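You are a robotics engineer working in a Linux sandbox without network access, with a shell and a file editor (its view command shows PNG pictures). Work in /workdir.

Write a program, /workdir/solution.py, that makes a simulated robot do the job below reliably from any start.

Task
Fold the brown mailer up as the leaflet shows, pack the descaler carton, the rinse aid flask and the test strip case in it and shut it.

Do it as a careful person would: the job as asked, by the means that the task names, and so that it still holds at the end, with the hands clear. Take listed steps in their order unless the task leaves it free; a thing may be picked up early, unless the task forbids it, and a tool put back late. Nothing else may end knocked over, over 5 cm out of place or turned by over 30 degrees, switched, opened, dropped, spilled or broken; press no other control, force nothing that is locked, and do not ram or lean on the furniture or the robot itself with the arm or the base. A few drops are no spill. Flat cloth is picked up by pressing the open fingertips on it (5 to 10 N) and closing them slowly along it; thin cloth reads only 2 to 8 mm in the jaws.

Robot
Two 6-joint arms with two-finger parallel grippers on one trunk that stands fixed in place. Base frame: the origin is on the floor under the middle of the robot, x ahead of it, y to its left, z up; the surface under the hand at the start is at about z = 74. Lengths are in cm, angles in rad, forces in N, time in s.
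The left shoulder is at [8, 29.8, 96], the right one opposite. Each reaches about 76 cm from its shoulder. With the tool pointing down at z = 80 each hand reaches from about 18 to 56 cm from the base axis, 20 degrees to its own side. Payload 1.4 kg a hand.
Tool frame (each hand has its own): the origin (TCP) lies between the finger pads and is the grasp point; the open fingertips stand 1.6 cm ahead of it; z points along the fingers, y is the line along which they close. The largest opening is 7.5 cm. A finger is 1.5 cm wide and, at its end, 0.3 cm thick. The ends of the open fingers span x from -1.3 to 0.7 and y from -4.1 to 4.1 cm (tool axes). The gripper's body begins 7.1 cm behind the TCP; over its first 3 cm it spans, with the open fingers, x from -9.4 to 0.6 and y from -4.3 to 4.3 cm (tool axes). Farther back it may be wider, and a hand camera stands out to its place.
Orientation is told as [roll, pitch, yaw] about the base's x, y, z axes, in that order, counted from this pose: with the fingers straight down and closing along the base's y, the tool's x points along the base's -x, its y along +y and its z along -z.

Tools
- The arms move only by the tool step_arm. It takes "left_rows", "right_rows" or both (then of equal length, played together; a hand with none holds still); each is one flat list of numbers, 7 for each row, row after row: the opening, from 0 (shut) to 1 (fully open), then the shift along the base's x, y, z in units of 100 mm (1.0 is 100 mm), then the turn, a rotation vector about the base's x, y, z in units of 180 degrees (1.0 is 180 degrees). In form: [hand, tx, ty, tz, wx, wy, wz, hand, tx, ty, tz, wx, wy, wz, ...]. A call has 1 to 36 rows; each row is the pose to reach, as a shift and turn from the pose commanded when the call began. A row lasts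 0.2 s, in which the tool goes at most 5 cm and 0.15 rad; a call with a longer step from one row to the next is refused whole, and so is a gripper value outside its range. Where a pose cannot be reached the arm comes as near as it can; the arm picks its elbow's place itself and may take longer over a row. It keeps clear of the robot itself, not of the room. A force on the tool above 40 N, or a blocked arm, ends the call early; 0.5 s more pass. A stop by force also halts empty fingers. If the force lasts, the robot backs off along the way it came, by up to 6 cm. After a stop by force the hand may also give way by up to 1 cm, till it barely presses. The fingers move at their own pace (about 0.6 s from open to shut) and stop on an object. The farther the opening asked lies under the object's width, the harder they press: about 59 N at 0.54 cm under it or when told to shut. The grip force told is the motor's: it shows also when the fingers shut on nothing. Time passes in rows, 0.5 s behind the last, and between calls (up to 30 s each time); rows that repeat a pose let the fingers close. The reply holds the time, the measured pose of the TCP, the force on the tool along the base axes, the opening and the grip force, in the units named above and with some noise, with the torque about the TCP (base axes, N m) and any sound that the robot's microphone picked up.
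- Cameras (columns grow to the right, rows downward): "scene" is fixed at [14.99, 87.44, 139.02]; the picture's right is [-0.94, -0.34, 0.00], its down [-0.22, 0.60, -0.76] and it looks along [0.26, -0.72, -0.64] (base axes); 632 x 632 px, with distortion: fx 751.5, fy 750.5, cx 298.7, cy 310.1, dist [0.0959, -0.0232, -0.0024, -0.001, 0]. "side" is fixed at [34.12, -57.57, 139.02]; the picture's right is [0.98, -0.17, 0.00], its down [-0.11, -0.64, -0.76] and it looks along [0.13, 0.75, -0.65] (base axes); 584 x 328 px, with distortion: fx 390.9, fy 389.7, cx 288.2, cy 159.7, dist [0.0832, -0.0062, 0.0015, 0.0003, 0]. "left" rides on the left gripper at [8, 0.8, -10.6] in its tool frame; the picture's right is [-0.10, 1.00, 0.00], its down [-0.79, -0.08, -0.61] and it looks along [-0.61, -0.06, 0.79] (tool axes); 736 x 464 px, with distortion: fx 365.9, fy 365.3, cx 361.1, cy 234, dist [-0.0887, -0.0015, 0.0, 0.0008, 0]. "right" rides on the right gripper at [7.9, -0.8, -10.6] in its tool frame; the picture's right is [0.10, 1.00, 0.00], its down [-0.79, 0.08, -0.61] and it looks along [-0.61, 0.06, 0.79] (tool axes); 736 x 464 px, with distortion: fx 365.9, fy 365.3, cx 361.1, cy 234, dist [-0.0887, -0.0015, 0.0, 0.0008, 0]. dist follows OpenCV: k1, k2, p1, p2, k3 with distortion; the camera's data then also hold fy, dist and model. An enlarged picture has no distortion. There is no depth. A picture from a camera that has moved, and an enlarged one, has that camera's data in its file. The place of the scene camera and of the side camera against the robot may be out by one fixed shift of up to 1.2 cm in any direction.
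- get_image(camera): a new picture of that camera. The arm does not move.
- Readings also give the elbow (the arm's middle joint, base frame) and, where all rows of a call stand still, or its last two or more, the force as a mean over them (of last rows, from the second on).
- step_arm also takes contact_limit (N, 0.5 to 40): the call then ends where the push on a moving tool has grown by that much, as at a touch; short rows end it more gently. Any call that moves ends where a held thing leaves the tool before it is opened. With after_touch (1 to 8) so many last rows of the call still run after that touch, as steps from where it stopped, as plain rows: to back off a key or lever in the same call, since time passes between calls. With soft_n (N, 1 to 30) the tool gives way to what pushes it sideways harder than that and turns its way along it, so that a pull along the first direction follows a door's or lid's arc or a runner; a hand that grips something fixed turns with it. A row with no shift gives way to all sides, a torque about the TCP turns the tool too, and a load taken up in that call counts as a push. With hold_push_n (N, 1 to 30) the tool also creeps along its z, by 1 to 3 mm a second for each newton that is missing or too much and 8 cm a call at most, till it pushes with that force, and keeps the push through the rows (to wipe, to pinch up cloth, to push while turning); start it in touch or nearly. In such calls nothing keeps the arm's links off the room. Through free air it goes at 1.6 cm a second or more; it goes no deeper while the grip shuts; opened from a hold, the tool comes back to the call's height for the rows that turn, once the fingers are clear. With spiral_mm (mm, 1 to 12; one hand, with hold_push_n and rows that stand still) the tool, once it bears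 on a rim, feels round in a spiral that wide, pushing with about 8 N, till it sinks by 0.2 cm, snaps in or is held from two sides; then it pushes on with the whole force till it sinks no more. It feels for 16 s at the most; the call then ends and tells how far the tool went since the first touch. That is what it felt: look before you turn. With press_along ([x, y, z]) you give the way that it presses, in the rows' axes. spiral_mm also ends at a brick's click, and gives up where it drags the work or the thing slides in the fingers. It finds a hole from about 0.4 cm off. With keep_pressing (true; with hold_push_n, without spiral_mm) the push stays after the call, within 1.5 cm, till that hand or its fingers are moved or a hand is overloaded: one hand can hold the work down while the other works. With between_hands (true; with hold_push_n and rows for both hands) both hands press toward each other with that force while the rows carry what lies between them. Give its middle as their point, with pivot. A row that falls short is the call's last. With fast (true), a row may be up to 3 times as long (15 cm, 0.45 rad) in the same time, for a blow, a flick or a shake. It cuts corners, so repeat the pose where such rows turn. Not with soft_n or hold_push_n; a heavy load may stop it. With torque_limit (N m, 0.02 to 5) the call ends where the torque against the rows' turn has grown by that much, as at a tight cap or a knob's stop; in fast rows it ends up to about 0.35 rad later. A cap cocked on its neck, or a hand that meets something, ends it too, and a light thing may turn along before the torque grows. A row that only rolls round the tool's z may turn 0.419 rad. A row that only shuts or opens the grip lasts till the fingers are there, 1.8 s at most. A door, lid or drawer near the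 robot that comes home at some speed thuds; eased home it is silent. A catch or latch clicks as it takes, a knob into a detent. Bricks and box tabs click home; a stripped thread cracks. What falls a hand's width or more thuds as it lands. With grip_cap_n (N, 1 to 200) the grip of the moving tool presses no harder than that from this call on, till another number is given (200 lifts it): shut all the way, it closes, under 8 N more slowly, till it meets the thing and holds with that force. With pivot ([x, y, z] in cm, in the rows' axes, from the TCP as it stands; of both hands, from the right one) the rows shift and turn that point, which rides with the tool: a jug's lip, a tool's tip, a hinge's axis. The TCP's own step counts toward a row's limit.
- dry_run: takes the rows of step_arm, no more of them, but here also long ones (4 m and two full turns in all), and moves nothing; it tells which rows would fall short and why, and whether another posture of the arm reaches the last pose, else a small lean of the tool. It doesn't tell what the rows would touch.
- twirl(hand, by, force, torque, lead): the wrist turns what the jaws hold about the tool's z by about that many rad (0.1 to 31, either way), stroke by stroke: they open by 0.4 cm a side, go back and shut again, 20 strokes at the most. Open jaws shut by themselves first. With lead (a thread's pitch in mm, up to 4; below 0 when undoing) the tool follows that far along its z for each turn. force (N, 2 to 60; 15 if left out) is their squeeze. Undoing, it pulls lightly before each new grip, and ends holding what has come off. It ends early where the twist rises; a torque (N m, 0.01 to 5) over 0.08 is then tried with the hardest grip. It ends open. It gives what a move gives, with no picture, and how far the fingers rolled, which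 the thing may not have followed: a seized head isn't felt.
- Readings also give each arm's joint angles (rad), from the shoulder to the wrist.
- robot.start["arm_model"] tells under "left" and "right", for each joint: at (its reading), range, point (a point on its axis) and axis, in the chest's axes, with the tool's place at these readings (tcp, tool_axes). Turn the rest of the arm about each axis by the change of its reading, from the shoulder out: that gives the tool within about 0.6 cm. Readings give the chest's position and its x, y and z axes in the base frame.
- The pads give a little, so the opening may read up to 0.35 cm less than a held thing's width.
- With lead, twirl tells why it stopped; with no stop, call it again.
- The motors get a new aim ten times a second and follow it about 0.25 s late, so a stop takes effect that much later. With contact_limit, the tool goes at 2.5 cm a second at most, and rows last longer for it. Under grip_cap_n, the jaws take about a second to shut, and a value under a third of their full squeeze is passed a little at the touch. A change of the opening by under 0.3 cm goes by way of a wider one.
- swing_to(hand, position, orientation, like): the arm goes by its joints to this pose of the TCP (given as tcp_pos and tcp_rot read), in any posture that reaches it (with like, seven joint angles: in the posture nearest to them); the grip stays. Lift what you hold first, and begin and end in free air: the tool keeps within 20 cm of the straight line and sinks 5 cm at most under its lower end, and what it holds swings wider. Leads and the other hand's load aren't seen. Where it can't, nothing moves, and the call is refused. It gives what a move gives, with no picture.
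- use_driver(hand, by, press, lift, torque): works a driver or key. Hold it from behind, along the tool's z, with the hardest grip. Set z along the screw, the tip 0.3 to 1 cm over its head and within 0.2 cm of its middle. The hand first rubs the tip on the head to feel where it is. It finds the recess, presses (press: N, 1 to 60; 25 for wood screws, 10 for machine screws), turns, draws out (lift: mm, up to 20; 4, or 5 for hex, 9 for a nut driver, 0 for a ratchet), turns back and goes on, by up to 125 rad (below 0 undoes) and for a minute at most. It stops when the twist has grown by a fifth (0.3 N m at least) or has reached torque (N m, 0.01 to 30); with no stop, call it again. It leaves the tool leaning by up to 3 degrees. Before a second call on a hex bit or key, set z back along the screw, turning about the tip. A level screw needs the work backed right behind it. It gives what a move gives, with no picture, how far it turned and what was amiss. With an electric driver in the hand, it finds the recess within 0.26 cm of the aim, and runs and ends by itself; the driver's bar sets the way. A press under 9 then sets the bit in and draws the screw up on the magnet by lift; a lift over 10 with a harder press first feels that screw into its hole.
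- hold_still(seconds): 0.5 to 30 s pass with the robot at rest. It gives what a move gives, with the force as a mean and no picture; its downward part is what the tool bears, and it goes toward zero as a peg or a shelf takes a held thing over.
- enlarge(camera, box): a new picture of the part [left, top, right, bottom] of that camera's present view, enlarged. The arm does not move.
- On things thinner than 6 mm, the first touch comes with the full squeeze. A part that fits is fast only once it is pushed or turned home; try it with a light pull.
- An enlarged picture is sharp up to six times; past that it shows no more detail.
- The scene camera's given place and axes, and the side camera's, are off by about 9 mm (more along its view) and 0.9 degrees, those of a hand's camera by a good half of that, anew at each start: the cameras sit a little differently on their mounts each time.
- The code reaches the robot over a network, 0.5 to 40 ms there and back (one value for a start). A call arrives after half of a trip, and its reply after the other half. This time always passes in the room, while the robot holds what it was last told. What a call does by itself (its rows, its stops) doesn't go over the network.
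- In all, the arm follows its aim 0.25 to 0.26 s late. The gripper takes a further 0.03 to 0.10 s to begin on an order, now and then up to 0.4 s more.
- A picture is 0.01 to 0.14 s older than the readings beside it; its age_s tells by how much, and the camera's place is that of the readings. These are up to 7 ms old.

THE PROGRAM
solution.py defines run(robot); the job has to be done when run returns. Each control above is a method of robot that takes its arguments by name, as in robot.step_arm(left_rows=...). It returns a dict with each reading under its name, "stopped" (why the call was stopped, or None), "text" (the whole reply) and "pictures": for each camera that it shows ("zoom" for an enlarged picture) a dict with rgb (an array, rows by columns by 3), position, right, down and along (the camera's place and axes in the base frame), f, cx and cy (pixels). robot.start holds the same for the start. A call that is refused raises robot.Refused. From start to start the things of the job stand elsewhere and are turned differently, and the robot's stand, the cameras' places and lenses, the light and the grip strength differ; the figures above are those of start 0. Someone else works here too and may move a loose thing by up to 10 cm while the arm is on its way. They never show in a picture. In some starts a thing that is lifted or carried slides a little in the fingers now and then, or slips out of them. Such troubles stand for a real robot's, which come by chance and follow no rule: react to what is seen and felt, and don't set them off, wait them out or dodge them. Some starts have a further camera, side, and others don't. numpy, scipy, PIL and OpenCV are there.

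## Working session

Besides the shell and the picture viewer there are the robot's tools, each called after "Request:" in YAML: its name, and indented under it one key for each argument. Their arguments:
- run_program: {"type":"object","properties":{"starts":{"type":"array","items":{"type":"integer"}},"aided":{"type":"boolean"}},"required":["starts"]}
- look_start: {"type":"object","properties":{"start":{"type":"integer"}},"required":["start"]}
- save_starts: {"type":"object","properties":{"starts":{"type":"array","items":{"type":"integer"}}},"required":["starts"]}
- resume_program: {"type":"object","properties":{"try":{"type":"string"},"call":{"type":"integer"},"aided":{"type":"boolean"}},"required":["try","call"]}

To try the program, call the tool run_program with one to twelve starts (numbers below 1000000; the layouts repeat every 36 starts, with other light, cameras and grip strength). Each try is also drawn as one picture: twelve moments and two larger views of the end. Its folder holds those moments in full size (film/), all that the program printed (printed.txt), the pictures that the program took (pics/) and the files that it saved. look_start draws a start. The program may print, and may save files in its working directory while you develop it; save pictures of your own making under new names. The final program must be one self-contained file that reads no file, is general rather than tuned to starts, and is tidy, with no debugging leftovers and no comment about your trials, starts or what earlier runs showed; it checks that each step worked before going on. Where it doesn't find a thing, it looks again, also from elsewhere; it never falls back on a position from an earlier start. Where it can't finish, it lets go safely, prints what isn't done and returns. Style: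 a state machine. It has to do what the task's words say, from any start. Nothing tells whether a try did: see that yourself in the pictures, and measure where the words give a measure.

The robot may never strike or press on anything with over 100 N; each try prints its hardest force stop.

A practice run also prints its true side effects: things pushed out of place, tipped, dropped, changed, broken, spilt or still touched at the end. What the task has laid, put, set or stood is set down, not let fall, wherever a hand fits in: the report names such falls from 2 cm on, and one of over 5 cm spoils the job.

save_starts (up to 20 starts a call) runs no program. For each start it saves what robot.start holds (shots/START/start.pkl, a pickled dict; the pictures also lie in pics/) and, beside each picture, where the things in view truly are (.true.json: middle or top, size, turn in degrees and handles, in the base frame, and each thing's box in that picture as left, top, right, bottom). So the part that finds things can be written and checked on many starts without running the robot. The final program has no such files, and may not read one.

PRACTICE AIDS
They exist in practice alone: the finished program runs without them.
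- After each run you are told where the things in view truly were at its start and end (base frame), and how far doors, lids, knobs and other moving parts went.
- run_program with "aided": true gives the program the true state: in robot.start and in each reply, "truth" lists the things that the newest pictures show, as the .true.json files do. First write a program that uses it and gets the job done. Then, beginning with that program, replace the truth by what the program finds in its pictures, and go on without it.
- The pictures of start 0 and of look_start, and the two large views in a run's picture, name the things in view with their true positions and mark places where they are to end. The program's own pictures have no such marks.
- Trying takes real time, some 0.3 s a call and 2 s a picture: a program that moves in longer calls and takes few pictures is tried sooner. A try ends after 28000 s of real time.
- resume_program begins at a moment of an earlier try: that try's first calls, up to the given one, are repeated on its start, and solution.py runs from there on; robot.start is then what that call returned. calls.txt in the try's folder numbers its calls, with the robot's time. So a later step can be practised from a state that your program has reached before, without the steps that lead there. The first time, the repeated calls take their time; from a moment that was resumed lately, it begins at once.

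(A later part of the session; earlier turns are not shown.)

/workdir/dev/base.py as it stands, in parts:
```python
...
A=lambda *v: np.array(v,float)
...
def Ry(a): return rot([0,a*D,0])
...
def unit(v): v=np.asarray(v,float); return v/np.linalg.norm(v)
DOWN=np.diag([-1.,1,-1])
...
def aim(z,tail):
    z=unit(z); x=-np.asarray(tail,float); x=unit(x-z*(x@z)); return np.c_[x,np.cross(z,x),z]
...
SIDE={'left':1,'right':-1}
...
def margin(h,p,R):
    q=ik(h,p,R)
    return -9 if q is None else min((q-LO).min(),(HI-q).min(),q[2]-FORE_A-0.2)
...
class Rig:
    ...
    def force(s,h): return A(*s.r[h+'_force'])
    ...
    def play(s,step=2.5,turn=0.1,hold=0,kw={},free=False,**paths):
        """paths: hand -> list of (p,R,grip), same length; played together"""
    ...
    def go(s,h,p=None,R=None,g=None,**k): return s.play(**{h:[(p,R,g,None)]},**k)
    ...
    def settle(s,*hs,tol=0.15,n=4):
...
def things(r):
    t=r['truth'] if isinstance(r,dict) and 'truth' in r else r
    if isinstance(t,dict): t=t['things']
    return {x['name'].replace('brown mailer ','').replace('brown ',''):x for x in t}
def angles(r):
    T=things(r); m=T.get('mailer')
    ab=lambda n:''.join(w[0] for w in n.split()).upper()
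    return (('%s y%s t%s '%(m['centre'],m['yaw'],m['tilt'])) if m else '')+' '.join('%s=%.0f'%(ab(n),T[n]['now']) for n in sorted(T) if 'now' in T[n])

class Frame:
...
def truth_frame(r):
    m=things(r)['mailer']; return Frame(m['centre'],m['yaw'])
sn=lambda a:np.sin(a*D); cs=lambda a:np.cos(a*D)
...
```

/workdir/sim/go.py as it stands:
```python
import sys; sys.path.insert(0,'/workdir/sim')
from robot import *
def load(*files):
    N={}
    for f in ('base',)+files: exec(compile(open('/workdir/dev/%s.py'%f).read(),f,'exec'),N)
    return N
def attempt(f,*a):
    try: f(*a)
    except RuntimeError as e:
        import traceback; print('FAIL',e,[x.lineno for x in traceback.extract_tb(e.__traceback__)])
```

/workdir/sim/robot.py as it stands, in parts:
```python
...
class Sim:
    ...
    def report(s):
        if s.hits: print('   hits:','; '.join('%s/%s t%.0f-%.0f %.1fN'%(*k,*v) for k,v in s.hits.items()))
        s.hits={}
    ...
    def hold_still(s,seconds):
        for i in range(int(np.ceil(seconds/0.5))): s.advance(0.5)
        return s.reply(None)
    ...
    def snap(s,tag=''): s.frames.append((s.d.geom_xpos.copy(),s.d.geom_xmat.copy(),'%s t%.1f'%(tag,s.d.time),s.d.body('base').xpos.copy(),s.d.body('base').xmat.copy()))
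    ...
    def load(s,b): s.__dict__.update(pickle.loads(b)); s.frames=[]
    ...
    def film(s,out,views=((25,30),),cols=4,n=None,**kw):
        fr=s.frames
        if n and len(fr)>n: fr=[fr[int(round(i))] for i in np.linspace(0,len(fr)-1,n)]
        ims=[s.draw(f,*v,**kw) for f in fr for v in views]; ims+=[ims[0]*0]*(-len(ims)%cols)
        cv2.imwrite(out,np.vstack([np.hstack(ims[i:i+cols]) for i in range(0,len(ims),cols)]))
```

```bash
cd /workdir; cat dev/v1.py; cat dev/mont.py; ls shots/20 shots/20/pics; cat shots/20/pics/*scene*.true.json | head -c 5000; ls view | tail -40
```

```text
HALF=0.15
def mirrored(p,sx=1,sy=1):
    q=[(sx*x,sy*y) for x,y in p]; return q if sx*sy>0 else q[::-1]
def both(p): return p+mirrored(p,-1)
EAR=[(9.49,5.68),(13.95,5.68),(14.35,6.08),(14.35,10.55),(11.85,11.98),(9.49,12.15)]
WING=[(8.72,12.57),(9.9,12.7),(11.0,13.1),(12.9,14.6),(14.7,16.85),(14.7,19.55),(13.2,20.5),(8.72,22.1)]
PANELS={'base':(None,(0,0),(0,0),both([(9.82,-5.39),(9.82,5.39)])),
 'front wall':('base',(0,-5.39),(-1,0),both([(9.49,-12.3),(9.49,-5.39)])),
 'back wall':('base',(0,5.39),(1,0),both([(9.49,5.39),(9.49,12.3)])),
 'lid':('back wall',(0,12.3),(1,0),both([(8.72,12.3),(8.72,22.76)])),
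 'tuck flap':('lid',(0,22.76),(1,0),both([(8.35,22.76),(8.35,26.6),(7.6,28.3),(5.9,29.0)]))}
for nm,k in (('right',1),('left',-1)):
    PANELS[nm+' front ear']=('front wall',(k*9.49,0),(0,-k),mirrored(EAR,k,-1))
    PANELS[nm+' back ear']=('back wall',(k*9.49,0),(0,-k),mirrored(EAR,k))
    PANELS[nm+' lid wing']=('lid',(k*8.72,0),(0,-k),mirrored(WING,k))
    PANELS[nm+' outer wall']=('base',(k*9.82,0),(0,-k),mirrored([(9.82,-5.5),(16.73,-5.5),(16.73,5.5),(9.82,5.5)],k))
    PANELS[nm+' wall top']=(nm+' outer wall',(k*16.73,0),(0,-k),mirrored([(16.73,-5.13),(17.41,-5.13),(17.41,5.13),(16.73,5.13)],k))
    PANELS[nm+' inner wall']=(nm+' wall top',(k*17.41,0),(0,-k),mirrored([(17.41,-5.13),(24.3,-4.82),(24.3,4.82),(17.41,5.13)],k))
NAMES=list(PANELS)
def edge_points(gap=0.45):
    out=[]
    def add(i,poly,skip):
        for a,b in zip(poly,poly[1:]+poly[:1]):
            a,b=A(*a),A(*b); L=np.linalg.norm(b-a); t=(b-a)/L; n=max(1,int(L/gap))
            for u in (np.arange(n)+0.5)/n:
                p=a+(b-a)*u
                if not skip(p,A(t[1],-t[0])): out.append((i,*p,t[1],-t[0]))
    polys=[np.array(v[3],np.float32) for v in PANELS.values()]
    for i,(n,v) in enumerate(PANELS.items()):
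        kin=[j for j,m in enumerate(NAMES) if m==v[0] or PANELS[m][0]==n]
        add(i,v[3],lambda p,o:any(cv2.pointPolygonTest(polys[j],tuple(p+0.05*o),False)>0 for j in kin) or (n=='front wall' and abs(p[0])<1.2) or ('inner' in n and abs(o[0])>0.9 and 1.5<abs(p[1])<4.1))
    for sx in (1,-1):
        for sy in (1,-1): add(0,mirrored([(9.1,1.7),(9.1,3.95),(9.55,3.95),(9.55,1.7)],sx,sy),lambda p,o:False)
    out=np.array(out); return out[:,0].astype(int),out[:,1:3],out[:,3:5]
E_PANEL,E_AT,E_OUT=edge_points()
def panel_frames(angle):
    R=np.empty((len(NAMES),3,3)); t=np.empty((len(NAMES),3)); R[0]=np.eye(3); t[0]=(0,0,HALF)
    for i,n in enumerate(NAMES[1:],1):
        par,pv,ax,_=PANELS[n]; j=NAMES.index(par); pv=A(*pv,0); Q=cv2.Rodrigues(A(*ax,0)*angle[i]*D)[0]
        R[i]=R[j]@Q; t[i]=t[j]+R[j]@(pv-Q@pv)
    return R,t
def features(rgb):
    c=np.log(cv2.GaussianBlur(rgb.astype(np.float32),(0,0),0.7)+12)
    return np.dstack([c.mean(2),c[...,0]-c[...,2],c[...,0]-c[...,1]])
def remap(F,uv):
    uv=np.nan_to_num(uv,nan=-99).astype(np.float32); return cv2.remap(F,uv[...,0],uv[...,1],cv2.INTER_LINEAR)
def moved(k,x,about):
    Q=rot(x[3:6]*D); return dict(k,position=about+Q@(k['position']-about)+x[:3],right=Q@k['right'],down=Q@k['down'],along=Q@k['along'])
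def in_frame(k,F):
    return dict(k,position=F.R.T@(k['position']-F.c),**{a:F.R.T@k[a] for a in ('right','down','along')})
def rim(k,angle):
    R,t=panel_frames(angle); Re=R[E_PANEL]; P=np.einsum('nij,nj->ni',Re[:,:,:2],E_AT)+t[E_PANEL]
    P=P+Re[:,:,2]*HALF*np.sign(np.einsum('ni,ni->n',k['position']-P,Re[:,:,2]))[:,None]
    O=np.einsum('nij,nj->ni',Re[:,:,:2],E_OUT); T=np.cross(O,Re[:,:,2])
    uv=project(k,P); d=project(k,P+0.05*T)-uv; n=np.c_[d[:,1],-d[:,0]]/np.linalg.norm(d,axis=1)[:,None]
    n*=np.sign(((project(k,P+0.05*O)-uv)*n).sum(1))[:,None]
    return P,uv,n
def search(Fe,uv,n,w):
    s=np.arange(-w-3,w+4); pr=remap(Fe,uv[:,None]+n[:,None]*s[None,:,None])
    inside=pr[:,:-6]; g=pr[:,4:-2]-pr[:,2:-4]
    card=(inside[...,1]>0.2)&(inside[...,1]<0.75)&(inside[...,2]<0.33)&(pr[:,6:,0]>0)
    e=np.hypot(np.minimum(g[...,0],0),2.0*np.minimum(g[...,1],0)+0*g[...,2])+2*np.maximum(g[...,2],0)
    return s[3:-3],e*card
def fit_camera(k,angle,log=False):
    Fe=features(k['rgb']); about=k['position']+15*k['along']; x=np.zeros(6)
    P,uv,n=rim(k,angle); ok=np.isfinite(n[:,0]); s,e=search(Fe,uv[ok],n[ok],60); e=cv2.GaussianBlur(cv2.dilate(np.minimum(e,0.3),np.ones((1,5))),(0,0),2.0,sigmaY=0.01)
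    c=uv[ok]-(k['cx'],k['cy']); J=np.array([((project(moved(k,d,about),P[ok])-uv[ok])*n[ok]).sum(1) for d in np.r_[[np.r_[k['right'],0,0,0]],[np.r_[k['down'],0,0,0]],[np.r_[0,0,0,0,0,1.]],[np.r_[k['along'],0,0,0]]]*0.1]).T*10
    J=np.nan_to_num(J); g=np.stack(np.meshgrid(np.arange(-2,2.1,.2),np.arange(-2,2.1,.2),np.arange(-6,6.1,1),[-.6,0,.6]),-1).reshape(-1,4)
    idx=np.clip(np.rint(g@J.T).astype(int)+60,0,120); b=g[e[np.arange(len(e)),idx].sum(1).argmax()]
    x[:3]=b[0]*k['right']+b[1]*k['down']+b[3]*k['along']; x[5]=b[2]
    for w in (14,10,7,5,4,3,3):
        kk=moved(k,x,about); P,uv,n=rim(kk,angle); ok=np.isfinite(n[:,0]); P,uv,n=P[ok],uv[ok],n[ok]
        s,e=search(Fe,uv,n,w); i=np.clip((np.minimum(e,0.35)*np.exp(-(s/w)**2)+0.05*e).argmax(1),1,2*w-1); r=np.arange(len(e)); a,b,c=e[r,i-1],e[r,i],e[r,i+1]
        d=s[i]+np.clip(0.5*(a-c)/np.minimum(a-2*b+c,-1e-6),-1,1); ok=b>0.12; P,uv,n,d=P[ok],uv[ok],n[ok],d[ok]
        J=np.array([((project(moved(k,x+0.02*u,about),P)-uv)*n).sum(1)/0.02 for u in np.eye(6)]).T; J=np.nan_to_num(J); dx=np.zeros(6); L=np.diag(1/A(1,1,1,3,3,3)**2)
        for it in range(5):
            W=1/(1+((d-J@dx)/(w/(2+it/2)))**2)**2; dx=np.linalg.solve(J.T@(J*W[:,None])+L,J.T@(W*d)-L@x)
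        x=x+dx
    res=d-J@dx; return moved(k,x,about),x,(abs(res)<1.5).sum(),len(res),np.median(abs(res))
import cv2,numpy as np,sys
def mont(files,cols,w,out,rot=False,label=True):
    ims=[]
    for f in files:
        im=cv2.imread(f) if isinstance(f,str) else f
        if rot: im=im[::-1,::-1].copy()
        im=cv2.resize(im,(w,int(im.shape[0]*w/im.shape[1])),interpolation=cv2.INTER_AREA if w<im.shape[1] else cv2.INTER_CUBIC)
        if label and isinstance(f,str): cv2.putText(im,f.split('/')[-1][:-4],(4,16),0,0.5,(0,255,255),1)
        ims.append(im)
    rows=[]
    for r in range(0,len(ims),cols):
        g=ims[r:r+cols]; h=max(i.shape[0] for i in g)
        g=[np.pad(i,((0,h-i.shape[0]),(0,0),(0,0))) for i in g]
        g+=[np.zeros((h,w,3),np.uint8)]*(cols-len(g))
        rows.append(np.hstack(g))
    cv2.imwrite(out,np.vstack(rows))
if __name__=='__main__':
    a=sys.argv[1:]
    rot=a[0]=='-r'
    if rot:a=a[1:]
    mont(a[3:],int(a[0]),int(a[1]),a[2],rot)
shots/20:
pics
start.pkl

shots/20/pics:
000_left.json
000_left.png
000_left.true.json
000_right.json
000_right.png
000_right.true.json
000_scene.json
000_scene.png
000_scene.true.json
000_side.json
000_side.png
000_side.true.json
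{"time_s": 0.0, "things": [{"name": "brown mailer", "centre": [41.6, -2.1, 74.1], "size": [19.6, 10.8, 0.3], "yaw": -83.0, "tilt": 0, "foot_top_z": [74.0, 74.3], "box": [210, 299, 301, 366]}, {"name": "descaler carton", "centre": [42.7, -38.3, 74.9], "size": [8.5, 5.0, 1.8], "yaw": -108.0, "tilt": 0, "foot_top_z": [74.0, 75.8], "box": [305, 429, 336, 474]}, {"name": "brown mailer inside", "top": [42.0, -2.0, 74.3], "size": [15.2, 8.1], "yaw": -83.0}, {"name": "rinse aid flask", "centre": [62.6, 20.5, 75.0], "size": [9.1, 4.6, 2.0], "yaw": 138.0, "tilt": 0, "foot_top_z": [74.0, 76.0], "box": [299, 245, 341, 266]}, {"name": "test strip case", "centre": [63.7, -33.5, 74.8], "size": [7.6, 4.4, 1.6], "yaw": 97.0, "tilt": 0, "foot_top_z": [74.0, 75.6], "box": [404, 388, 448, 426]}, {"name": "brown mailer right front ear", "centre": [34.5, -15.0, 74.1], "handles": [[35.1, -16.7, 74.1]], "moves": "turns", "axis": [-0.99, -0.12, 0.0], "pivot": [33.9, -12.6, 74.1], "now": -0.0, "shut_open": [90.0, 0.0], "box": [214, 365, 255, 389]}, {"name": "brown mailer front wall", "centre": [32.9, -3.2, 74.1], "moves": "turns", "axis": [-0.12, 0.99, 0.0], "pivot": [36.3, -2.8, 74.1], "now": -0.0, "shut_open": [90.0, 0.0], "box": [178, 312, 247, 376]}, {"name": "brown mailer right outer wall", "centre": [43.3, -15.3, 74.1], "moves": "turns", "axis": [-0.99, -0.12, 0.0], "pivot": [42.8, -11.8, 74.1], "now": -0.0, "shut_open": [90.0, 0.0], "box": [247, 352, 318, 389]}, {"name": "brown mailer right wall top", "centre": [43.7, -19.0, 74.1], "moves": "turns", "axis": [-0.99, -0.12, 0.0], "pivot": [43.7, -18.7, 74.1], "now": 0.0, "shut_open": [90.0, 0.0], "box": [264, 373, 316, 390]}, {"name": "brown mailer right inner wall", "centre": [44.2, -22.7, 74.1], "handles": [[44.5, -25.4, 74.1]], "moves": "turns",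 "axis": [-0.99, -0.12, 0.0], "pivot": [43.8, -19.4, 74.1], "now": 0.0, "shut_open": [90.0, 0.0], "box": [265, 375, 332, 413]}, {"name": "brown mailer right back ear", "centre": [51.7, -12.8, 74.1], "handles": [[51.6, -14.7, 74.1]], "moves": "turns", "axis": [-0.99, -0.12, 0.0], "pivot": [51.7, -10.4, 74.1], "now": 0.0, "shut_open": [90.0, 0.0], "box": [302, 342, 337, 365]}, {"name": "brown mailer left inner wall", "centre": [39.1, 18.6, 74.1], "handles": [[38.7, 21.2, 74.1]], "moves": "turns", "axis": [0.99, 0.12, 0.0], "pivot": [39.5, 15.2, 74.1], "now": 0.0, "shut_open": [90.0, 0.0], "box": [190, 269, 245, 292]}, {"name": "cream pot", "centre": [63.3, 61.0, 77.1], "size": [4.8, 4.6, 5.8], "yaw": 90.0, "tilt": 180, "foot_top_z": [74.2, 80.0], "box": [262, 171, 279, 183]}, {"name": "brown mailer left front ear", "centre": [31.5, 8.6, 74.1], "handles": [[31.7, 10.5, 74.1]], "moves": "turns", "axis": [0.99, 0.12, 0.0], "pivot": [31.6, 6.2, 74.1], "now": -0.0, "shut_open": [90.0, 0.0], "box": [177, 300, 210, 320]}, {"name": "brown mailer back wall", "centre": [50.4, -1.0, 74.1], "moves": "turns", "axis": [0.12, -0.99, 0.0], "pivot": [47.0, -1.4, 74.1], "now": -0.0, "shut_open": [90.0, 0.0], "box": [261, 292, 333, 351]}, {"name": "brown mailer left wall top", "centre": [39.5, 14.9, 74.1], "moves": "turns", "axis": [0.99, 0.12, 0.0], "pivot": [39.6, 14.5, 74.1], "now": 0.0, "shut_open": [90.0, 0.0], "box": [210, 281, 246, 292]}]}a.png
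b.png
```

```bash
cd /workdir; ls runs pics start0/pics data; sim/run dev/mont.py 2 640 view/a.png start0/pics/000_scene.png start0/pics/000_side.png shots/20/pics/000_left.png shots/20/pics/000_right.png; sim/run - <<'E'
import json,glob
for s in range(36):
    T={}
    for f in glob.glob(f'shots/{s}/pics/*.true.json'):
        for t in json.load(open(f))['things']: T[t['name']]=t
    def g(n):
        t=T.get(n); return '%5.1f %5.1f %4d'%(t['centre'][0],t['centre'][1],t['yaw']) if t else '      ?         '
    print('%2d'%s,g('brown mailer'),'|',g('descaler carton'),'|',g('test strip case'),'|',g('rinse aid flask'),'|',len(glob.glob(f'shots/{s}/pics/*side.png')),[ (n,t['centre'][:2]) for n,t in T.items() if 'mailer' not in n and n not in ('descaler carton','test strip case','rinse aid flask') and 'centre' in t])
E
```

```text
data:
c20.pkl
c20_fit.pkl
c21.pkl

pics:

runs:
003_start0
004_start7
005_start7
006_start7
007_start25
008_start20
009_start20
010_start20
011_start20
012_start20
013_start20
014_start24
014_start3
015_start20
015_start21

start0/pics:
000_left.json
000_left.png
000_right.json
000_right.png
000_scene.json
000_scene.png
000_side.json
000_side.png
 0  40.9  17.5  122 |  32.3 -14.8  130 |  57.8 -12.6 -137 |  35.6  48.7 -142 | 1 []
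 1  30.0  -0.6  -74 |  26.3 -23.9 -179 |  48.7 -32.1   -3 |  34.7  37.6   48 | 1 []
 2  36.7  19.4  -73 |  29.2 -22.4 -132 |  28.2  -8.0   64 |  43.4  39.6   20 | 1 []
 3  36.5   4.5  -19 |  37.1 -23.5   20 |  50.5 -18.8   56 |  23.1  27.3  118 | 1 []
 4  41.3  -7.1  -96 |  66.6 -27.4  160 |  53.6 -32.5  150 |  38.1  27.7   13 | 1 [('linen caddy', [48.7, -63.5])]
 5  42.0 -16.5  -94 |  52.0 -37.9   28 |  64.9 -38.4   87 |  65.3  17.0  -40 | 1 []
 6  33.0  20.6 -132 |  33.8  -8.5    7 |  51.6 -11.7 -180 |  34.0  48.2   -6 | 1 []
 7  36.3   6.9  -83 |  30.7 -24.2  -39 |  52.2 -18.2   65 |  34.3  41.3  -22 | 1 []
 8  34.9  -5.0  -48 |  20.5 -22.8   27 |  31.2 -31.1   55 |  39.8  31.2   75 | 1 []
 9  46.0   9.1 -107 |  31.1 -25.0 -106 |  60.1 -18.8 -113 |  46.9  36.9  166 | 1 []
10  29.0   6.7  -83 |  28.5 -24.9  146 |  42.8 -18.0  -68 |  46.2  30.4 -116 | 1 []
11  42.9   7.0   98 |  33.2 -30.1  -22 |  62.8 -15.9  179 |  30.2  25.1  117 | 1 []
12  44.6  -1.5  -93 |  46.8 -32.6   79 |  35.9 -31.5   -9 |  38.9  33.2 -144 | 1 []
13  31.9   0.5 -106 |  33.0 -30.4   86 |  52.5 -23.0   13 |  53.9  22.6  -38 | 1 []
14  54.8  -8.6   56 |  40.0 -39.2 -177 |  72.6 -19.0   13 |  54.9  28.8  -37 | 1 []
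15  44.8   8.7  -59 |  31.8 -27.2  -57 |  43.8 -24.7  -29 |  34.2  36.8 -159 | 1 []
16  33.6   2.4  -75 |  48.3 -22.0   89 |  26.3 -20.4  115 |  49.9  36.8 -110 | 1 []
17  51.5   5.4   60 |  43.2 -28.7  -20 |  53.6 -18.5  168 |  38.4  37.2  -66 | 1 []
18  41.7  -4.7  -97 |  62.0 -37.6   60 |  67.5 -25.0  147 |  41.5  27.5 -128 | 1 []
19  46.5  -2.4  -77 |  38.3 -33.5  -10 |  38.2 -24.9 -149 |  63.8  25.1   17 | 1 [('cream pot', [63.3, 66.0])]
20  41.6  -2.1  -83 |  42.7 -38.3 -108 |  63.7 -33.5   97 |  62.6  20.5  138 | 1 [('cream pot', [63.3, 61.0])]
21  37.1   1.7  -85 |  55.3 -24.4  103 |  46.1 -30.5   65 |  56.3  32.2 -153 | 1 [('linen caddy', [48.7, -58.5])]
22  31.5  -2.4 -101 |  26.4 -36.4  -69 |  48.7 -27.0 -121 |  43.0  23.0   98 | 1 []
23  43.4   4.2 -106 |  43.0 -29.0   89 |  34.0 -28.5   84 |  39.5  32.3   17 | 1 []
24  37.7 -11.2  -14 |  26.7 -36.9 -175 |  42.9 -34.4  -35 |  37.2  27.3  -95 | 1 []
25  33.2   2.2  -92 |  34.1 -31.0  -30 |  50.6 -22.2 -117 |  38.7  37.6  126 | 1 []
26  34.1   3.7  -83 |  45.1 -31.2  161 |  56.0 -25.4  126 |  51.6  35.5  130 | 1 []
27  40.3   7.9  -69 |  42.6 -19.3 -176 |  61.4  -7.7  138 |  49.4  48.7  142 | 1 []
28  37.6  10.0  -92 |  26.6 -11.8  -90 |  46.9 -11.3  122 |  56.4  36.2 -105 | 1 []
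29  45.7  17.2  161 |  40.8 -18.3  -81 |  50.2 -18.9  114 |  37.2  43.3  120 | 1 []
30  27.8   8.9  -96 |  27.8 -24.0  -81 |  40.2 -15.0   48 |  37.7  41.6  139 | 1 []
31  39.0   0.7 -143 |  34.5 -24.9 -138 |  51.4 -34.4   92 |  35.2  28.5  -53 | 1 []
32  33.1  16.3  -95 |  33.6 -22.2 -112 |  53.8  -7.1  -50 |  26.3  42.1 -117 | 1 []
33  35.0   0.5 -141 |  29.3 -29.3  -41 |  53.3 -31.3  -29 |  32.2  26.7   15 | 1 []
34  46.1   8.2 -106 |  38.4 -25.5  139 |  52.3 -17.1  112 |  48.2  39.3 -174 | 1 []
35  27.6   7.9  -88 |  33.0 -21.7   76 |  50.7 -20.2 -170 |  45.1  38.7  -64 | 1 []
```

View /workdir/view/a.png

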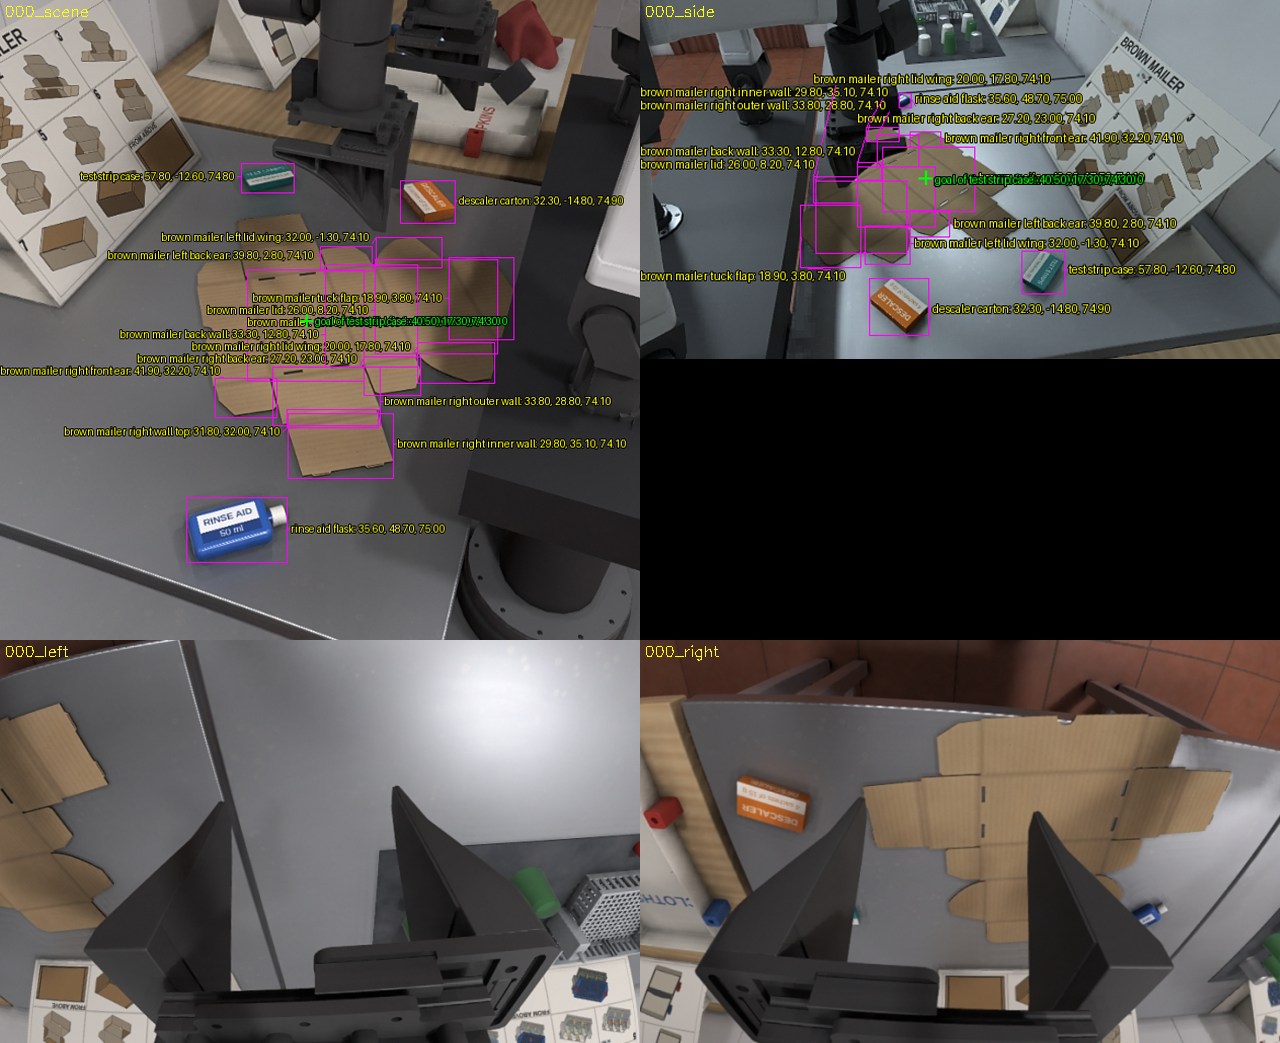

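```bash
cd /workdir
cat > dev/p2.py <<'E'
X,Y,Z=np.eye(3)
HAND={1:'right',-1:'left'}
OTHER={'left':'right','right':'left'}
def way(o,a): return o*cs(a)+Z*sn(a)
def W(tip,z,tail,g=0,f=(0,0,0),jaw=None):
    """waypoint in the box frame; jaw: direction of the finger whose tip is placed"""
    R=aim(z,tail); off=A(0,0 if jaw is None else np.sign(R[:,1]@jaw)*3.75*g,1.6)
    return A(*tip)-R@off,R,g,A(*f,*np.cross(R@off/100,f))
def world(F,path): return [(F.c+F.R@p,F.R@R,g,A(*F.R@w[:3],*F.R@w[3:])) for p,R,g,w in path]
def worst(h,F,path):
    m=9
    for p,R,g,w in world(F,path):
        m=min(m,margin(h,p,R))
        if m<0: break
    return m
def pinch(H,o,L,tail,top=50):
    """three paths: over, press and close, lift and leave"""
    E=H+o*(L+0.7); jaw=lambda w:w/7.5
    over=[W(E+5*Z,-Z,tail,1,jaw=o),W(E+1.0*Z,-Z,tail,1,jaw=o)]
    z=-way(o,88); M=H+o*(L+0.7-3.75)+0.15*Z
    press=[W(M,z,tail,1,-3*Z),W(M,z,tail,1,-12*Z),W(M,z,tail,jaw(L-0.6),-12*Z)]
    lift=[]
    for a in np.linspace(0,top,6)[1:]:
        w=L-0.6-0.7*a/top
        lift.append(W(H+0.15*Z+way(o,a)*(L-w)+0.15*way(o,a+90),-way(o,a+88),tail,jaw(w),-12*Z,jaw=-o))
    a=top; P=H+way(o,a)*(L-w)+0.3*Z
    leave=[W(P+1.2*Z,-way(o,a+88),tail,jaw(w),jaw=-o),W(P+3.5*Z-o,-way(o,a+80),tail,1,jaw=-o),W(H+o*L+Z*9,-Z,tail,0.5)]
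    return over,press,lift,leave
def take(H,o,L,tail,depth=2.2,e=30):
    z=-way(o,e); r=L-depth; low=-way(o,e+90)
    near=[W(H+o*(L+2)+6*Z,-way(o,55),tail,0.5,jaw=low),W(H+o*(L+1.5)+1.2*Z,z,tail,0.5,jaw=low)]
    under=[W(H+o*(L+0.5)+0.7*Z,z,tail,0.5,jaw=low),W(H+o*(r*cs(15))+0.9*Z,z,tail,0.5,jaw=low)]
    shut=[W(H+0.15*Z+way(o,18)*r,z,tail,0)]
    return near,under,shut
def swing(H,o,r,tail,angles,f=6,g=0): return [W(H+0.15*Z+way(o,a)*r,-way(o,a),tail,g,-f*Z) for a in angles]
def chain(w,l,t,d,tail,f=(0,0,0),g=0):
    """grip on the tuck flap, d from its crease; w,l,t: directions of wall, lid and flap"""
    return W(A(0,5.39,0.15)+6.91*way(Y,w)+10.46*way(Y,l)+d*way(Y,t),-way(Y,t),tail,g,f)
class Job:
    def __init__(s,robot):
        s.G=Rig(robot); s.robot=robot; s.F=truth_frame(s.G.r); s.held={}
    def look(s,h=None): s.F=truth_frame(s.G.r) if 'mailer' in things(s.G.r) else s.F
    def mark(s,tag):
        print('%-10s'%tag,'t%.0f'%s.G.r['t'],' '.join(w for w in angles(s.G.r).split() if not w.endswith(('=0','=-0'))),'F',s.G.force('left'),s.G.force('right'),'g',s.G.r['left_gripper_width'],s.G.r['right_gripper_width'])
        if type(s.robot).__name__=='Sim': s.robot.snap(tag); s.robot.report()
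    def move(s,h,path,**k): return s.G.play(**{h:world(s.F,path)},**k)
    def wait(s,t): s.G.r=s.robot.hold_still(seconds=t)
    def park(s,h):
        p,R=s.G.des[h]; s.G.go(h,A(p[0],p[1],max(p[2],92)),R); s.G.go(h,A(28,34*SIDE[h],98),DOWN)
    def over(s,h,w):
        (p,R,g,_),=world(s.F,[w]); s.G.go(h,A(p[0],p[1],max(p[2],92)),R,g,step=4,turn=0.13)
    def press(s,h,P,z,tail,f=20,over=10):
        u=-unit(z); P=A(*P,0.3); s.over(h,W(P+over*u,z,tail))
        s.move(h,[W(P+over*u,z,tail),W(P+u,z,tail)],step=2,hold=1,free=True)
        s.move(h,[W(P,z,tail,f=-3*Z),W(P,z,tail,f=-f*Z)],step=0.5); s.held[h]=(P,z,tail)
    def let_go(s,h,back=12):
        P,z,tail=s.held.pop(h); u=-unit(z); s.move(h,[W(P,z,tail),W(P+1.5*u,z,tail)],step=0.8); s.move(h,[W(P+back*u,z,tail)])
    def lift_flap(s,h,H,o,L,tail,top=50,depth=2.2):
        over,press,lift,leave=pinch(H,o,L,tail,top); s.over(h,over[0]); s.move(h,over,hold=1,free=True); s.G.settle(h)
        s.move(h,press[:2],step=0.5,hold=1); s.mark('pressed'); s.move(h,press[2:],hold=2); s.mark('pinched'); s.move(h,lift,step=0.6); s.mark('pried'); s.move(h,leave,step=1.5); s.look(h); s.mark('left')
        near,under,shut=take(H,o,L,tail,depth); s.move(h,near,hold=1,free=True); s.G.settle(h); s.move(h,under,step=0.8); s.mark('under'); s.move(h,shut,hold=4); s.mark('taken')
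    def front(s,h,tail=X):
        H=A(0,-5.39,0)+3*tail; s.lift_flap(h,H,-Y,6.91,tail)
        s.move(h,swing(H,-Y,4.7,tail,range(30,147,13)),step=1); s.mark('over'); s.wait(12)
        s.move(h,swing(H,-Y,4.7,tail,range(135,86,-12),f=2),step=1); s.move(h,swing(H,-Y,4.7,tail,[87],0,0.4),hold=2); s.move(h,swing(H,-Y,12,tail,[87],0,0.4)); s.look(h); s.mark('front')
    def back(s,h,tail=X):
        k=OTHER[h]; s.lift_flap(h,A(0,22.76,0),Y,6.24,tail); d=4.0
        s.press(k,(0,3.6),-way(Y,108),tail,f=22)
        s.move(h,[chain(0,0,30,d,tail)]+[chain(a,a,max(30,a+10),d,tail,f=min(8,a/2)*way(Y,a)) for a in range(10,71,10)],step=1.5); s.mark('raised'); s.wait(3)
        s.move(h,[chain(a,a,max(30,a+10),d,tail,f=2*way(Y,a)) for a in range(60,19,-10)]+[chain(30,0,30,d,tail)],step=1.5); s.mark('lowered')
        s.let_go(k,4); s.press(k,(0,-3),-way(Y,97),tail,f=18,over=4)
        s.move(h,[chain(w,l,l+25,d,tail,f=-w/18*way(Y,l)) for w,l in ((45,0),(60,5),(75,10),(90,17),(105,25),(120,35),(135,47),(148,58))],step=1); s.mark('cranked'); s.wait(12)
        s.move(h,[chain(w,l,t,d,tail,f=-f*way(Y,l)) for w,l,t,f in ((135,45,75,6),(120,30,80,5),(105,15,100,4),(95,5,120,3))],step=1); s.mark('tuck')
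        s.move(h,[chain(w,l,t,d,tail) for w,l,t in ((90,20,110),(87,40,100))],step=1.5); s.move(h,[chain(87,40,100,d,tail,g=0.4)],hold=2); s.move(h,[chain(87,40,100,10,tail,g=0.4)]); s.let_go(k); s.mark('back')
E
cat > sim/t1.py <<'E'
from go import *
N=load('p2'); globals().update({k:v for k,v in N.items() if k[0]!='_'})
def scan(h,path,yaws,xs=(34,40,46)):
    for yaw in yaws:
        print('yaw %4d'%yaw,' | '.join('x%d '%x+''.join((lambda m:'.' if m<0 else str(min(9,int(m/D/3))))(worst(h,Frame((x,y),yaw),path)) for y in range(-30,31,4)) for x in xs))
if __name__=='__main__':
    t=X; H=A(3,-5.39,0)
    p=swing(H,-Y,4.7,t,(147,30,90))+sum(pinch(H,-Y,6.91,t),[])+sum(take(H,-Y,6.91,t),[])
    print('front right (y=-30..30)'); scan('right',p,range(-20,61,15))
    print('front left'); scan('left',p,range(-65,16,15))
    H=A(0,22.76,0); p=[chain(*c,4,t) for c in ((0,0,30),(70,70,80),(148,58,83),(95,5,120))]+sum(pinch(H,Y,6.24,t),[])+sum(take(H,Y,6.24,t),[])
    print('back left'); scan('left',p,range(-50,31,10))
    p=[W((0,3.6,.3),-way(Y,108),t),W((0,-3,.3),-way(Y,97),t),W((0,0,12),-way(Y,108),t)]
    print('hold right'); scan('right',p,range(-50,31,20))
E
time sim/run sim/t1.py
```

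```text
front right (y=-30..30)
yaw  -20 x34 20.............. | x40 ................ | x46 ................
yaw   -5 x34 .11............. | x40 ................ | x46 ................
yaw   10 x34 ...1............ | x40 ................ | x46 ................
yaw   25 x34 ................ | x40 ................ | x46 ................
yaw   40 x34 ................ | x40 ................ | x46 ................
yaw   55 x34 ................ | x40 ................ | x46 ................
front left
yaw  -65 x34 ................ | x40 ................ | x46 ................
yaw  -50 x34 ................ | x40 ................ | x46 ................
yaw  -35 x34 ............020. | x40 ................ | x46 ................
yaw  -20 x34 ..............12 | x40 ................ | x46 ................
yaw   -5 x34 ................ | x40 ................ | x46 ................
yaw   10 x34 ................ | x40 ................ | x46 ................
back left
yaw  -50 x34 ................ | x40 ................ | x46 ................
yaw  -40 x34 ................ | x40 ................ | x46 ................
yaw  -30 x34 ................ | x40 ................ | x46 ................
yaw  -20 x34 ................ | x40 ................ | x46 ................
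yaw  -10 x34 .......20....... | x40 ................ | x46 ................
yaw    0 x34 .......1330..... | x40 ........10...... | x46 ................
yaw   10 x34 .......13452.... | x40 ........0230.... | x46 ..........1.....
yaw   20 x34 .......0235630.. | x40 ........01342... | x46 ..........021...
yaw   30 x34 .........345630. | x40 .........124541. | x46 ...........1231.
hold right
yaw  -50 x34 9999999986543... | x40 999999999876.... | x46 99999999995.....
yaw  -30 x34 9999999999997... | x40 999999999995.... | x46 9999999997......
yaw  -10 x34 999999999999.... | x40 99999999997..... | x46 899999997.......
yaw   10 x34 999999999994.... | x40 7899999986...... | x46 45666654........
yaw   30 x34 78999999864..... | x40 566676653....... | x46 122221..........
real	0m0.955s
user	0m0.688s
sys	0m0.095s
```

```bash
cd /workdir; sim/run - <<'E'
import re
s=open('dev/p2.py').read()
s=s.replace("def W(tip,z,tail,g=0,f=(0,0,0),jaw=None):","LEAN=[25]\ndef W(tip,z,tail,g=0,f=(0,0,0),jaw=None,lean=None):")
s=s.replace("    R=aim(z,tail); off=A(0,0 if jaw is None else np.sign(R[:,1]@jaw)*3.75*g,1.6)","    lean=LEAN[0] if lean is None else lean; R=aim(z,tail)@Ry(-lean); off=A(0.6*np.sign(lean),0 if jaw is None else np.sign(R[:,1]@jaw)*3.75*g,1.6)")
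open('dev/p2.py','w').write(s)
E
cat > sim/t1.py <<'E'
from go import *
N=load('p2'); globals().update({k:v for k,v in N.items() if k[0]!='_'})
def scan(h,path,yaws,xs=(34,40,46)):
    for yaw in yaws:
        print('yaw %4d'%yaw,' | '.join('x%d '%x+''.join((lambda m:'.' if m<0 else str(min(9,int(m/D/3))))(worst(h,Frame((x,y),yaw),path)) for y in range(-30,31,4)) for x in xs))
if __name__=='__main__':
  for LEAN[0] in (15,30):
    t=X; H=A(0,-5.39,0); print(W((0,0,0),-Z,X)[:2])
    p=swing(H,-Y,4.7,t,(147,30,90))+sum(pinch(H,-Y,6.91,t),[])+sum(take(H,-Y,6.91,t),[])
    print('front right (y=-30..30)'); scan('right',p,range(-20,61,15))
    print('front left'); scan('left',p,range(-80,16,15))
    H=A(0,22.76,0); p=[chain(*c,4,t) for c in ((0,0,30),(70,70,80),(148,58,83),(95,5,120))]+sum(pinch(H,Y,6.24,t),[])+sum(take(H,Y,6.24,t),[])
    print('back left'); scan('left',p,range(-50,31,10))
E
time sim/run sim/t1.py
```

```text
(array([0.17, 0.  , 1.7 ]), array([[-0.97,  0.  ,  0.26],
       [ 0.  ,  1.  ,  0.  ],
       [-0.26,  0.  , -0.97]]))
front right (y=-30..30)
yaw  -20 x34 8520............ | x40 63.............. | x46 2...............
yaw   -5 x34 58741........... | x40 4862............ | x46 274.............
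yaw   10 x34 .25973.......... | x40 ..3772.......... | x46 ...35...........
yaw   25 x34 ...14772........ | x40 .....372........ | x46 ................
yaw   40 x34 ......0352...... | x40 ................ | x46 ................
yaw   55 x34 ................ | x40 ................ | x46 ................
front left
yaw  -80 x34 ................ | x40 ................ | x46 ................
yaw  -65 x34 ......1222110... | x40 ................ | x46 ................
yaw  -50 x34 ........37865310 | x40 ........64310... | x46 ................
yaw  -35 x34 ..........048863 | x40 ..........27742. | x46 ..........341...
yaw  -20 x34 ............0488 | x40 ............0596 | x46 .............562
yaw   -5 x34 ..............15 | x40 ..............04 | x46 ...............2
yaw   10 x34 ................ | x40 ................ | x46 ................
back left
yaw  -50 x34 ................ | x40 ................ | x46 ................
yaw  -40 x34 ................ | x40 ................ | x46 ................
yaw  -30 x34 ....1........... | x40 ................ | x46 ................
yaw  -20 x34 ....26840....... | x40 .....32......... | x46 ................
yaw  -10 x34 .....369740..... | x40 .....05850...... | x46 .......5........
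yaw    0 x34 .....1468952.... | x40 ......258840.... | x46 .......2672.....
yaw   10 x34 ......2468963... | x40 ......0357973... | x46 .......036872...
yaw   20 x34 ........4556630. | x40 .......13579841. | x46 ........1368951.
yaw   30 x34 ..........235641 | x40 .........3578963 | x46 .........1357984
(array([-0.28,  0.  ,  1.69]), array([[-0.87,  0.  ,  0.5 ],
       [ 0.  ,  1.  ,  0.  ],
       [-0.5 ,  0.  , -0.87]]))
front right (y=-30..30)
yaw  -20 x34 544............. | x40 786............. | x46 884.............
yaw   -5 x34 66666........... | x40 777862.......... | x46 77886...........
yaw   10 x34 46777762........ | x40 38777883........ | x46 0777788.........
yaw   25 x34 .048777883...... | x40 ..16777881...... | x46 ...177788.......
yaw   40 x34 ...03777788..... | x40 .....167788..... | x46 ................
yaw   55 x34 .......14541.... | x40 ................ | x46 ................
front left
yaw  -80 x34 ......232....... | x40 ................ | x46 ................
yaw  -65 x34 ....88888886.... | x40 .....268642..... | x46 ................
yaw  -50 x34 ......67777764.. | x40 ......7778887... | x46 ......8888851...
yaw  -35 x34 ........16877654 | x40 ........57777785 | x46 ........47788862
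yaw  -20 x34 ...........47765 | x40 ..........067777 | x46 ...........77778
yaw   -5 x34 .............366 | x40 .............487 | x46 .............477
yaw   10 x34 ..............04 | x40 ...............3 | x46 ...............0
back left
yaw  -50 x34 ................ | x40 ................ | x46 ................
yaw  -40 x34 ..0............. | x40 ................ | x46 ................
yaw  -30 x34 ..4887772....... | x40 ...685.......... | x46 ................
yaw  -20 x34 ...98877761..... | x40 ...4887772...... | x46 ....4874........
yaw  -10 x34 ...488877873.... | x40 ....79877772.... | x46 .....988775.....
yaw    0 x34 ......77776640.. | x40 ....379877785... | x46 .....59887774...
yaw   10 x34 ........3344441. | x40 ........8777862. | x46 .....0588877773.
yaw   20 x34 .........0012332 | x40 ..........556784 | x46 .........8877777
yaw   30 x34 .............123 | x40 ...........23567 | x46 ...........67777
real	0m1.135s
user	0m1.068s
sys	0m0.052s
```

```bash
cd /workdir; cat > sim/t2.py <<'E'
from go import *
N=load('p2'); globals().update({k:v for k,v in N.items() if k[0]!='_'})
LEAN[0]=28
r=Sim((40,-11),3,edge=22,err=0,seed=1); s=Job(r); s.park('left')
attempt(s.front,'right'); s.G.go('right',A(34,-30,96),DOWN)
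attempt(s.back,'left')
r.film('view/a.png',views=((-75,15),),cols=5,span=50,W=320,H=240,at=(0,4,8))
E
time sim/run sim/t2.py
```

```text
pressed    t7 [40.0, -11.0, 74.2] y3 t0 F [11.5  0.1  5.4] [ 0.1  0.1 21. ] g 7.5 7.5
pinched    t8 [40.1, -11.3, 74.2] y3 t0 F [11.5  0.1  5.4] [ 0.3 -0.6 20.9] g 7.5 6.33
pried      t11 [40.1, -11.3, 74.2] y3 t0 FW=48 F [11.4  0.1  5.4] [ -7.9 -12.7  16.3] g 7.5 5.67
left       t14 [40.1, -11.2, 74.2] y3 t0 FW=24 F [11.4  0.1  5.3] [11.3  3.8 -0.8] g 7.5 3.75
under      t18 [40.1, -11.2, 74.2] y3 t0 FW=24 F [11.3  0.1  5.3] [ 8.6 -5.  -7. ] g 7.5 3.75
taken      t20 [41.5, -10.4, 74.2] y-5 t0 FW=21 F [11.3  0.1  5.2] [-7.6  3.5  7.3] g 7.5 -0.27
   hits: right_mid1/front_wall t19-19 529.3N; right_mid-1/front_wall t19-19 8.7N
over       t26 [41.2, -10.2, 74.2] y-6 t0 FW=17 F [11.2  0.1  5.2] [ -8.1 -12.9   3.7] g 7.5 -0.27
front      t43 [41.2, -10.2, 74.2] y-6 t0 FW=17 F [10.9  0.1  4.9] [-0.1  1.3 -6.3] g 7.5 3.0
pressed    t51 [41.2, -10.2, 74.2] y-6 t0 FW=17 F [ 0.2 -0.3 20.4] [-12.7   1.4  -4.7] g 7.5 3.0
pinched    t52 [41.2, -10.2, 74.2] y-6 t0 FW=17 F [ 0.4  0.9 20.4] [-12.6   1.4  -4.7] g 5.65 3.0
pried      t54 [41.2, -10.2, 74.3] y-7 t1 FW=17 L=-3 TF=2 F [-7.3 13.2 13.9] [-12.6   1.4  -4.6] g 4.91 3.0
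left       t57 [41.2, -10.2, 74.2] y-6 t0 FW=17 TF=11 F [11.  -5.2 -0.6] [-12.5   1.4  -4.6] g 3.75 3.0
under      t62 [41.1, -11.1, 74.2] y-7 t0 FW=17 L=1 TF=13 F [ 9.1  3.4 -7.2] [-12.4   1.3  -4.5] g 3.75 3.0
taken      t64 [40.2, -6.8, 74.2] y-10 t0 FW=17 TF=14 F [-8.8 -3.   7.5] [-12.4   1.3  -4.5] g -0.27 3.0
raised     t75 [40.2, -6.8, 74.2] y-10 t0 FW=17 TF=14 F [-10.7   9.8  -5.8] [-9.4 -7.5 30.7] g -0.27 -0.27
lowered    t82 [40.2, -6.8, 74.2] y-10 t0 FW=17 TF=14 F [-3.2  0.   6.9] [-9.  -7.2 30. ] g -0.27 -0.27
cranked    t96 [40.3, -6.7, 74.4] y-10 t2 BW=-3 FW=2 L=-1 TF=14 F [-10.4  13.1  -3.1] [ 1.  -0.6 25.7] g -0.27 -0.27
tuck       t112 [40.3, -6.7, 74.4] y-10 t2 BW=-3 FW=2 L=-1 TF=14 F [-10.8  18.4  -2.3] [ 1.6  0.  22.8] g -0.27 -0.27
back       t119 [40.3, -6.7, 74.2] y-10 t0 FW=13 TF=14 F [-14.   17.7 -10.9] [ 0.2  1.5 -6.6] g 3.0 -0.27
real	0m10.881s
user	0m10.814s
sys	0m0.032s
```

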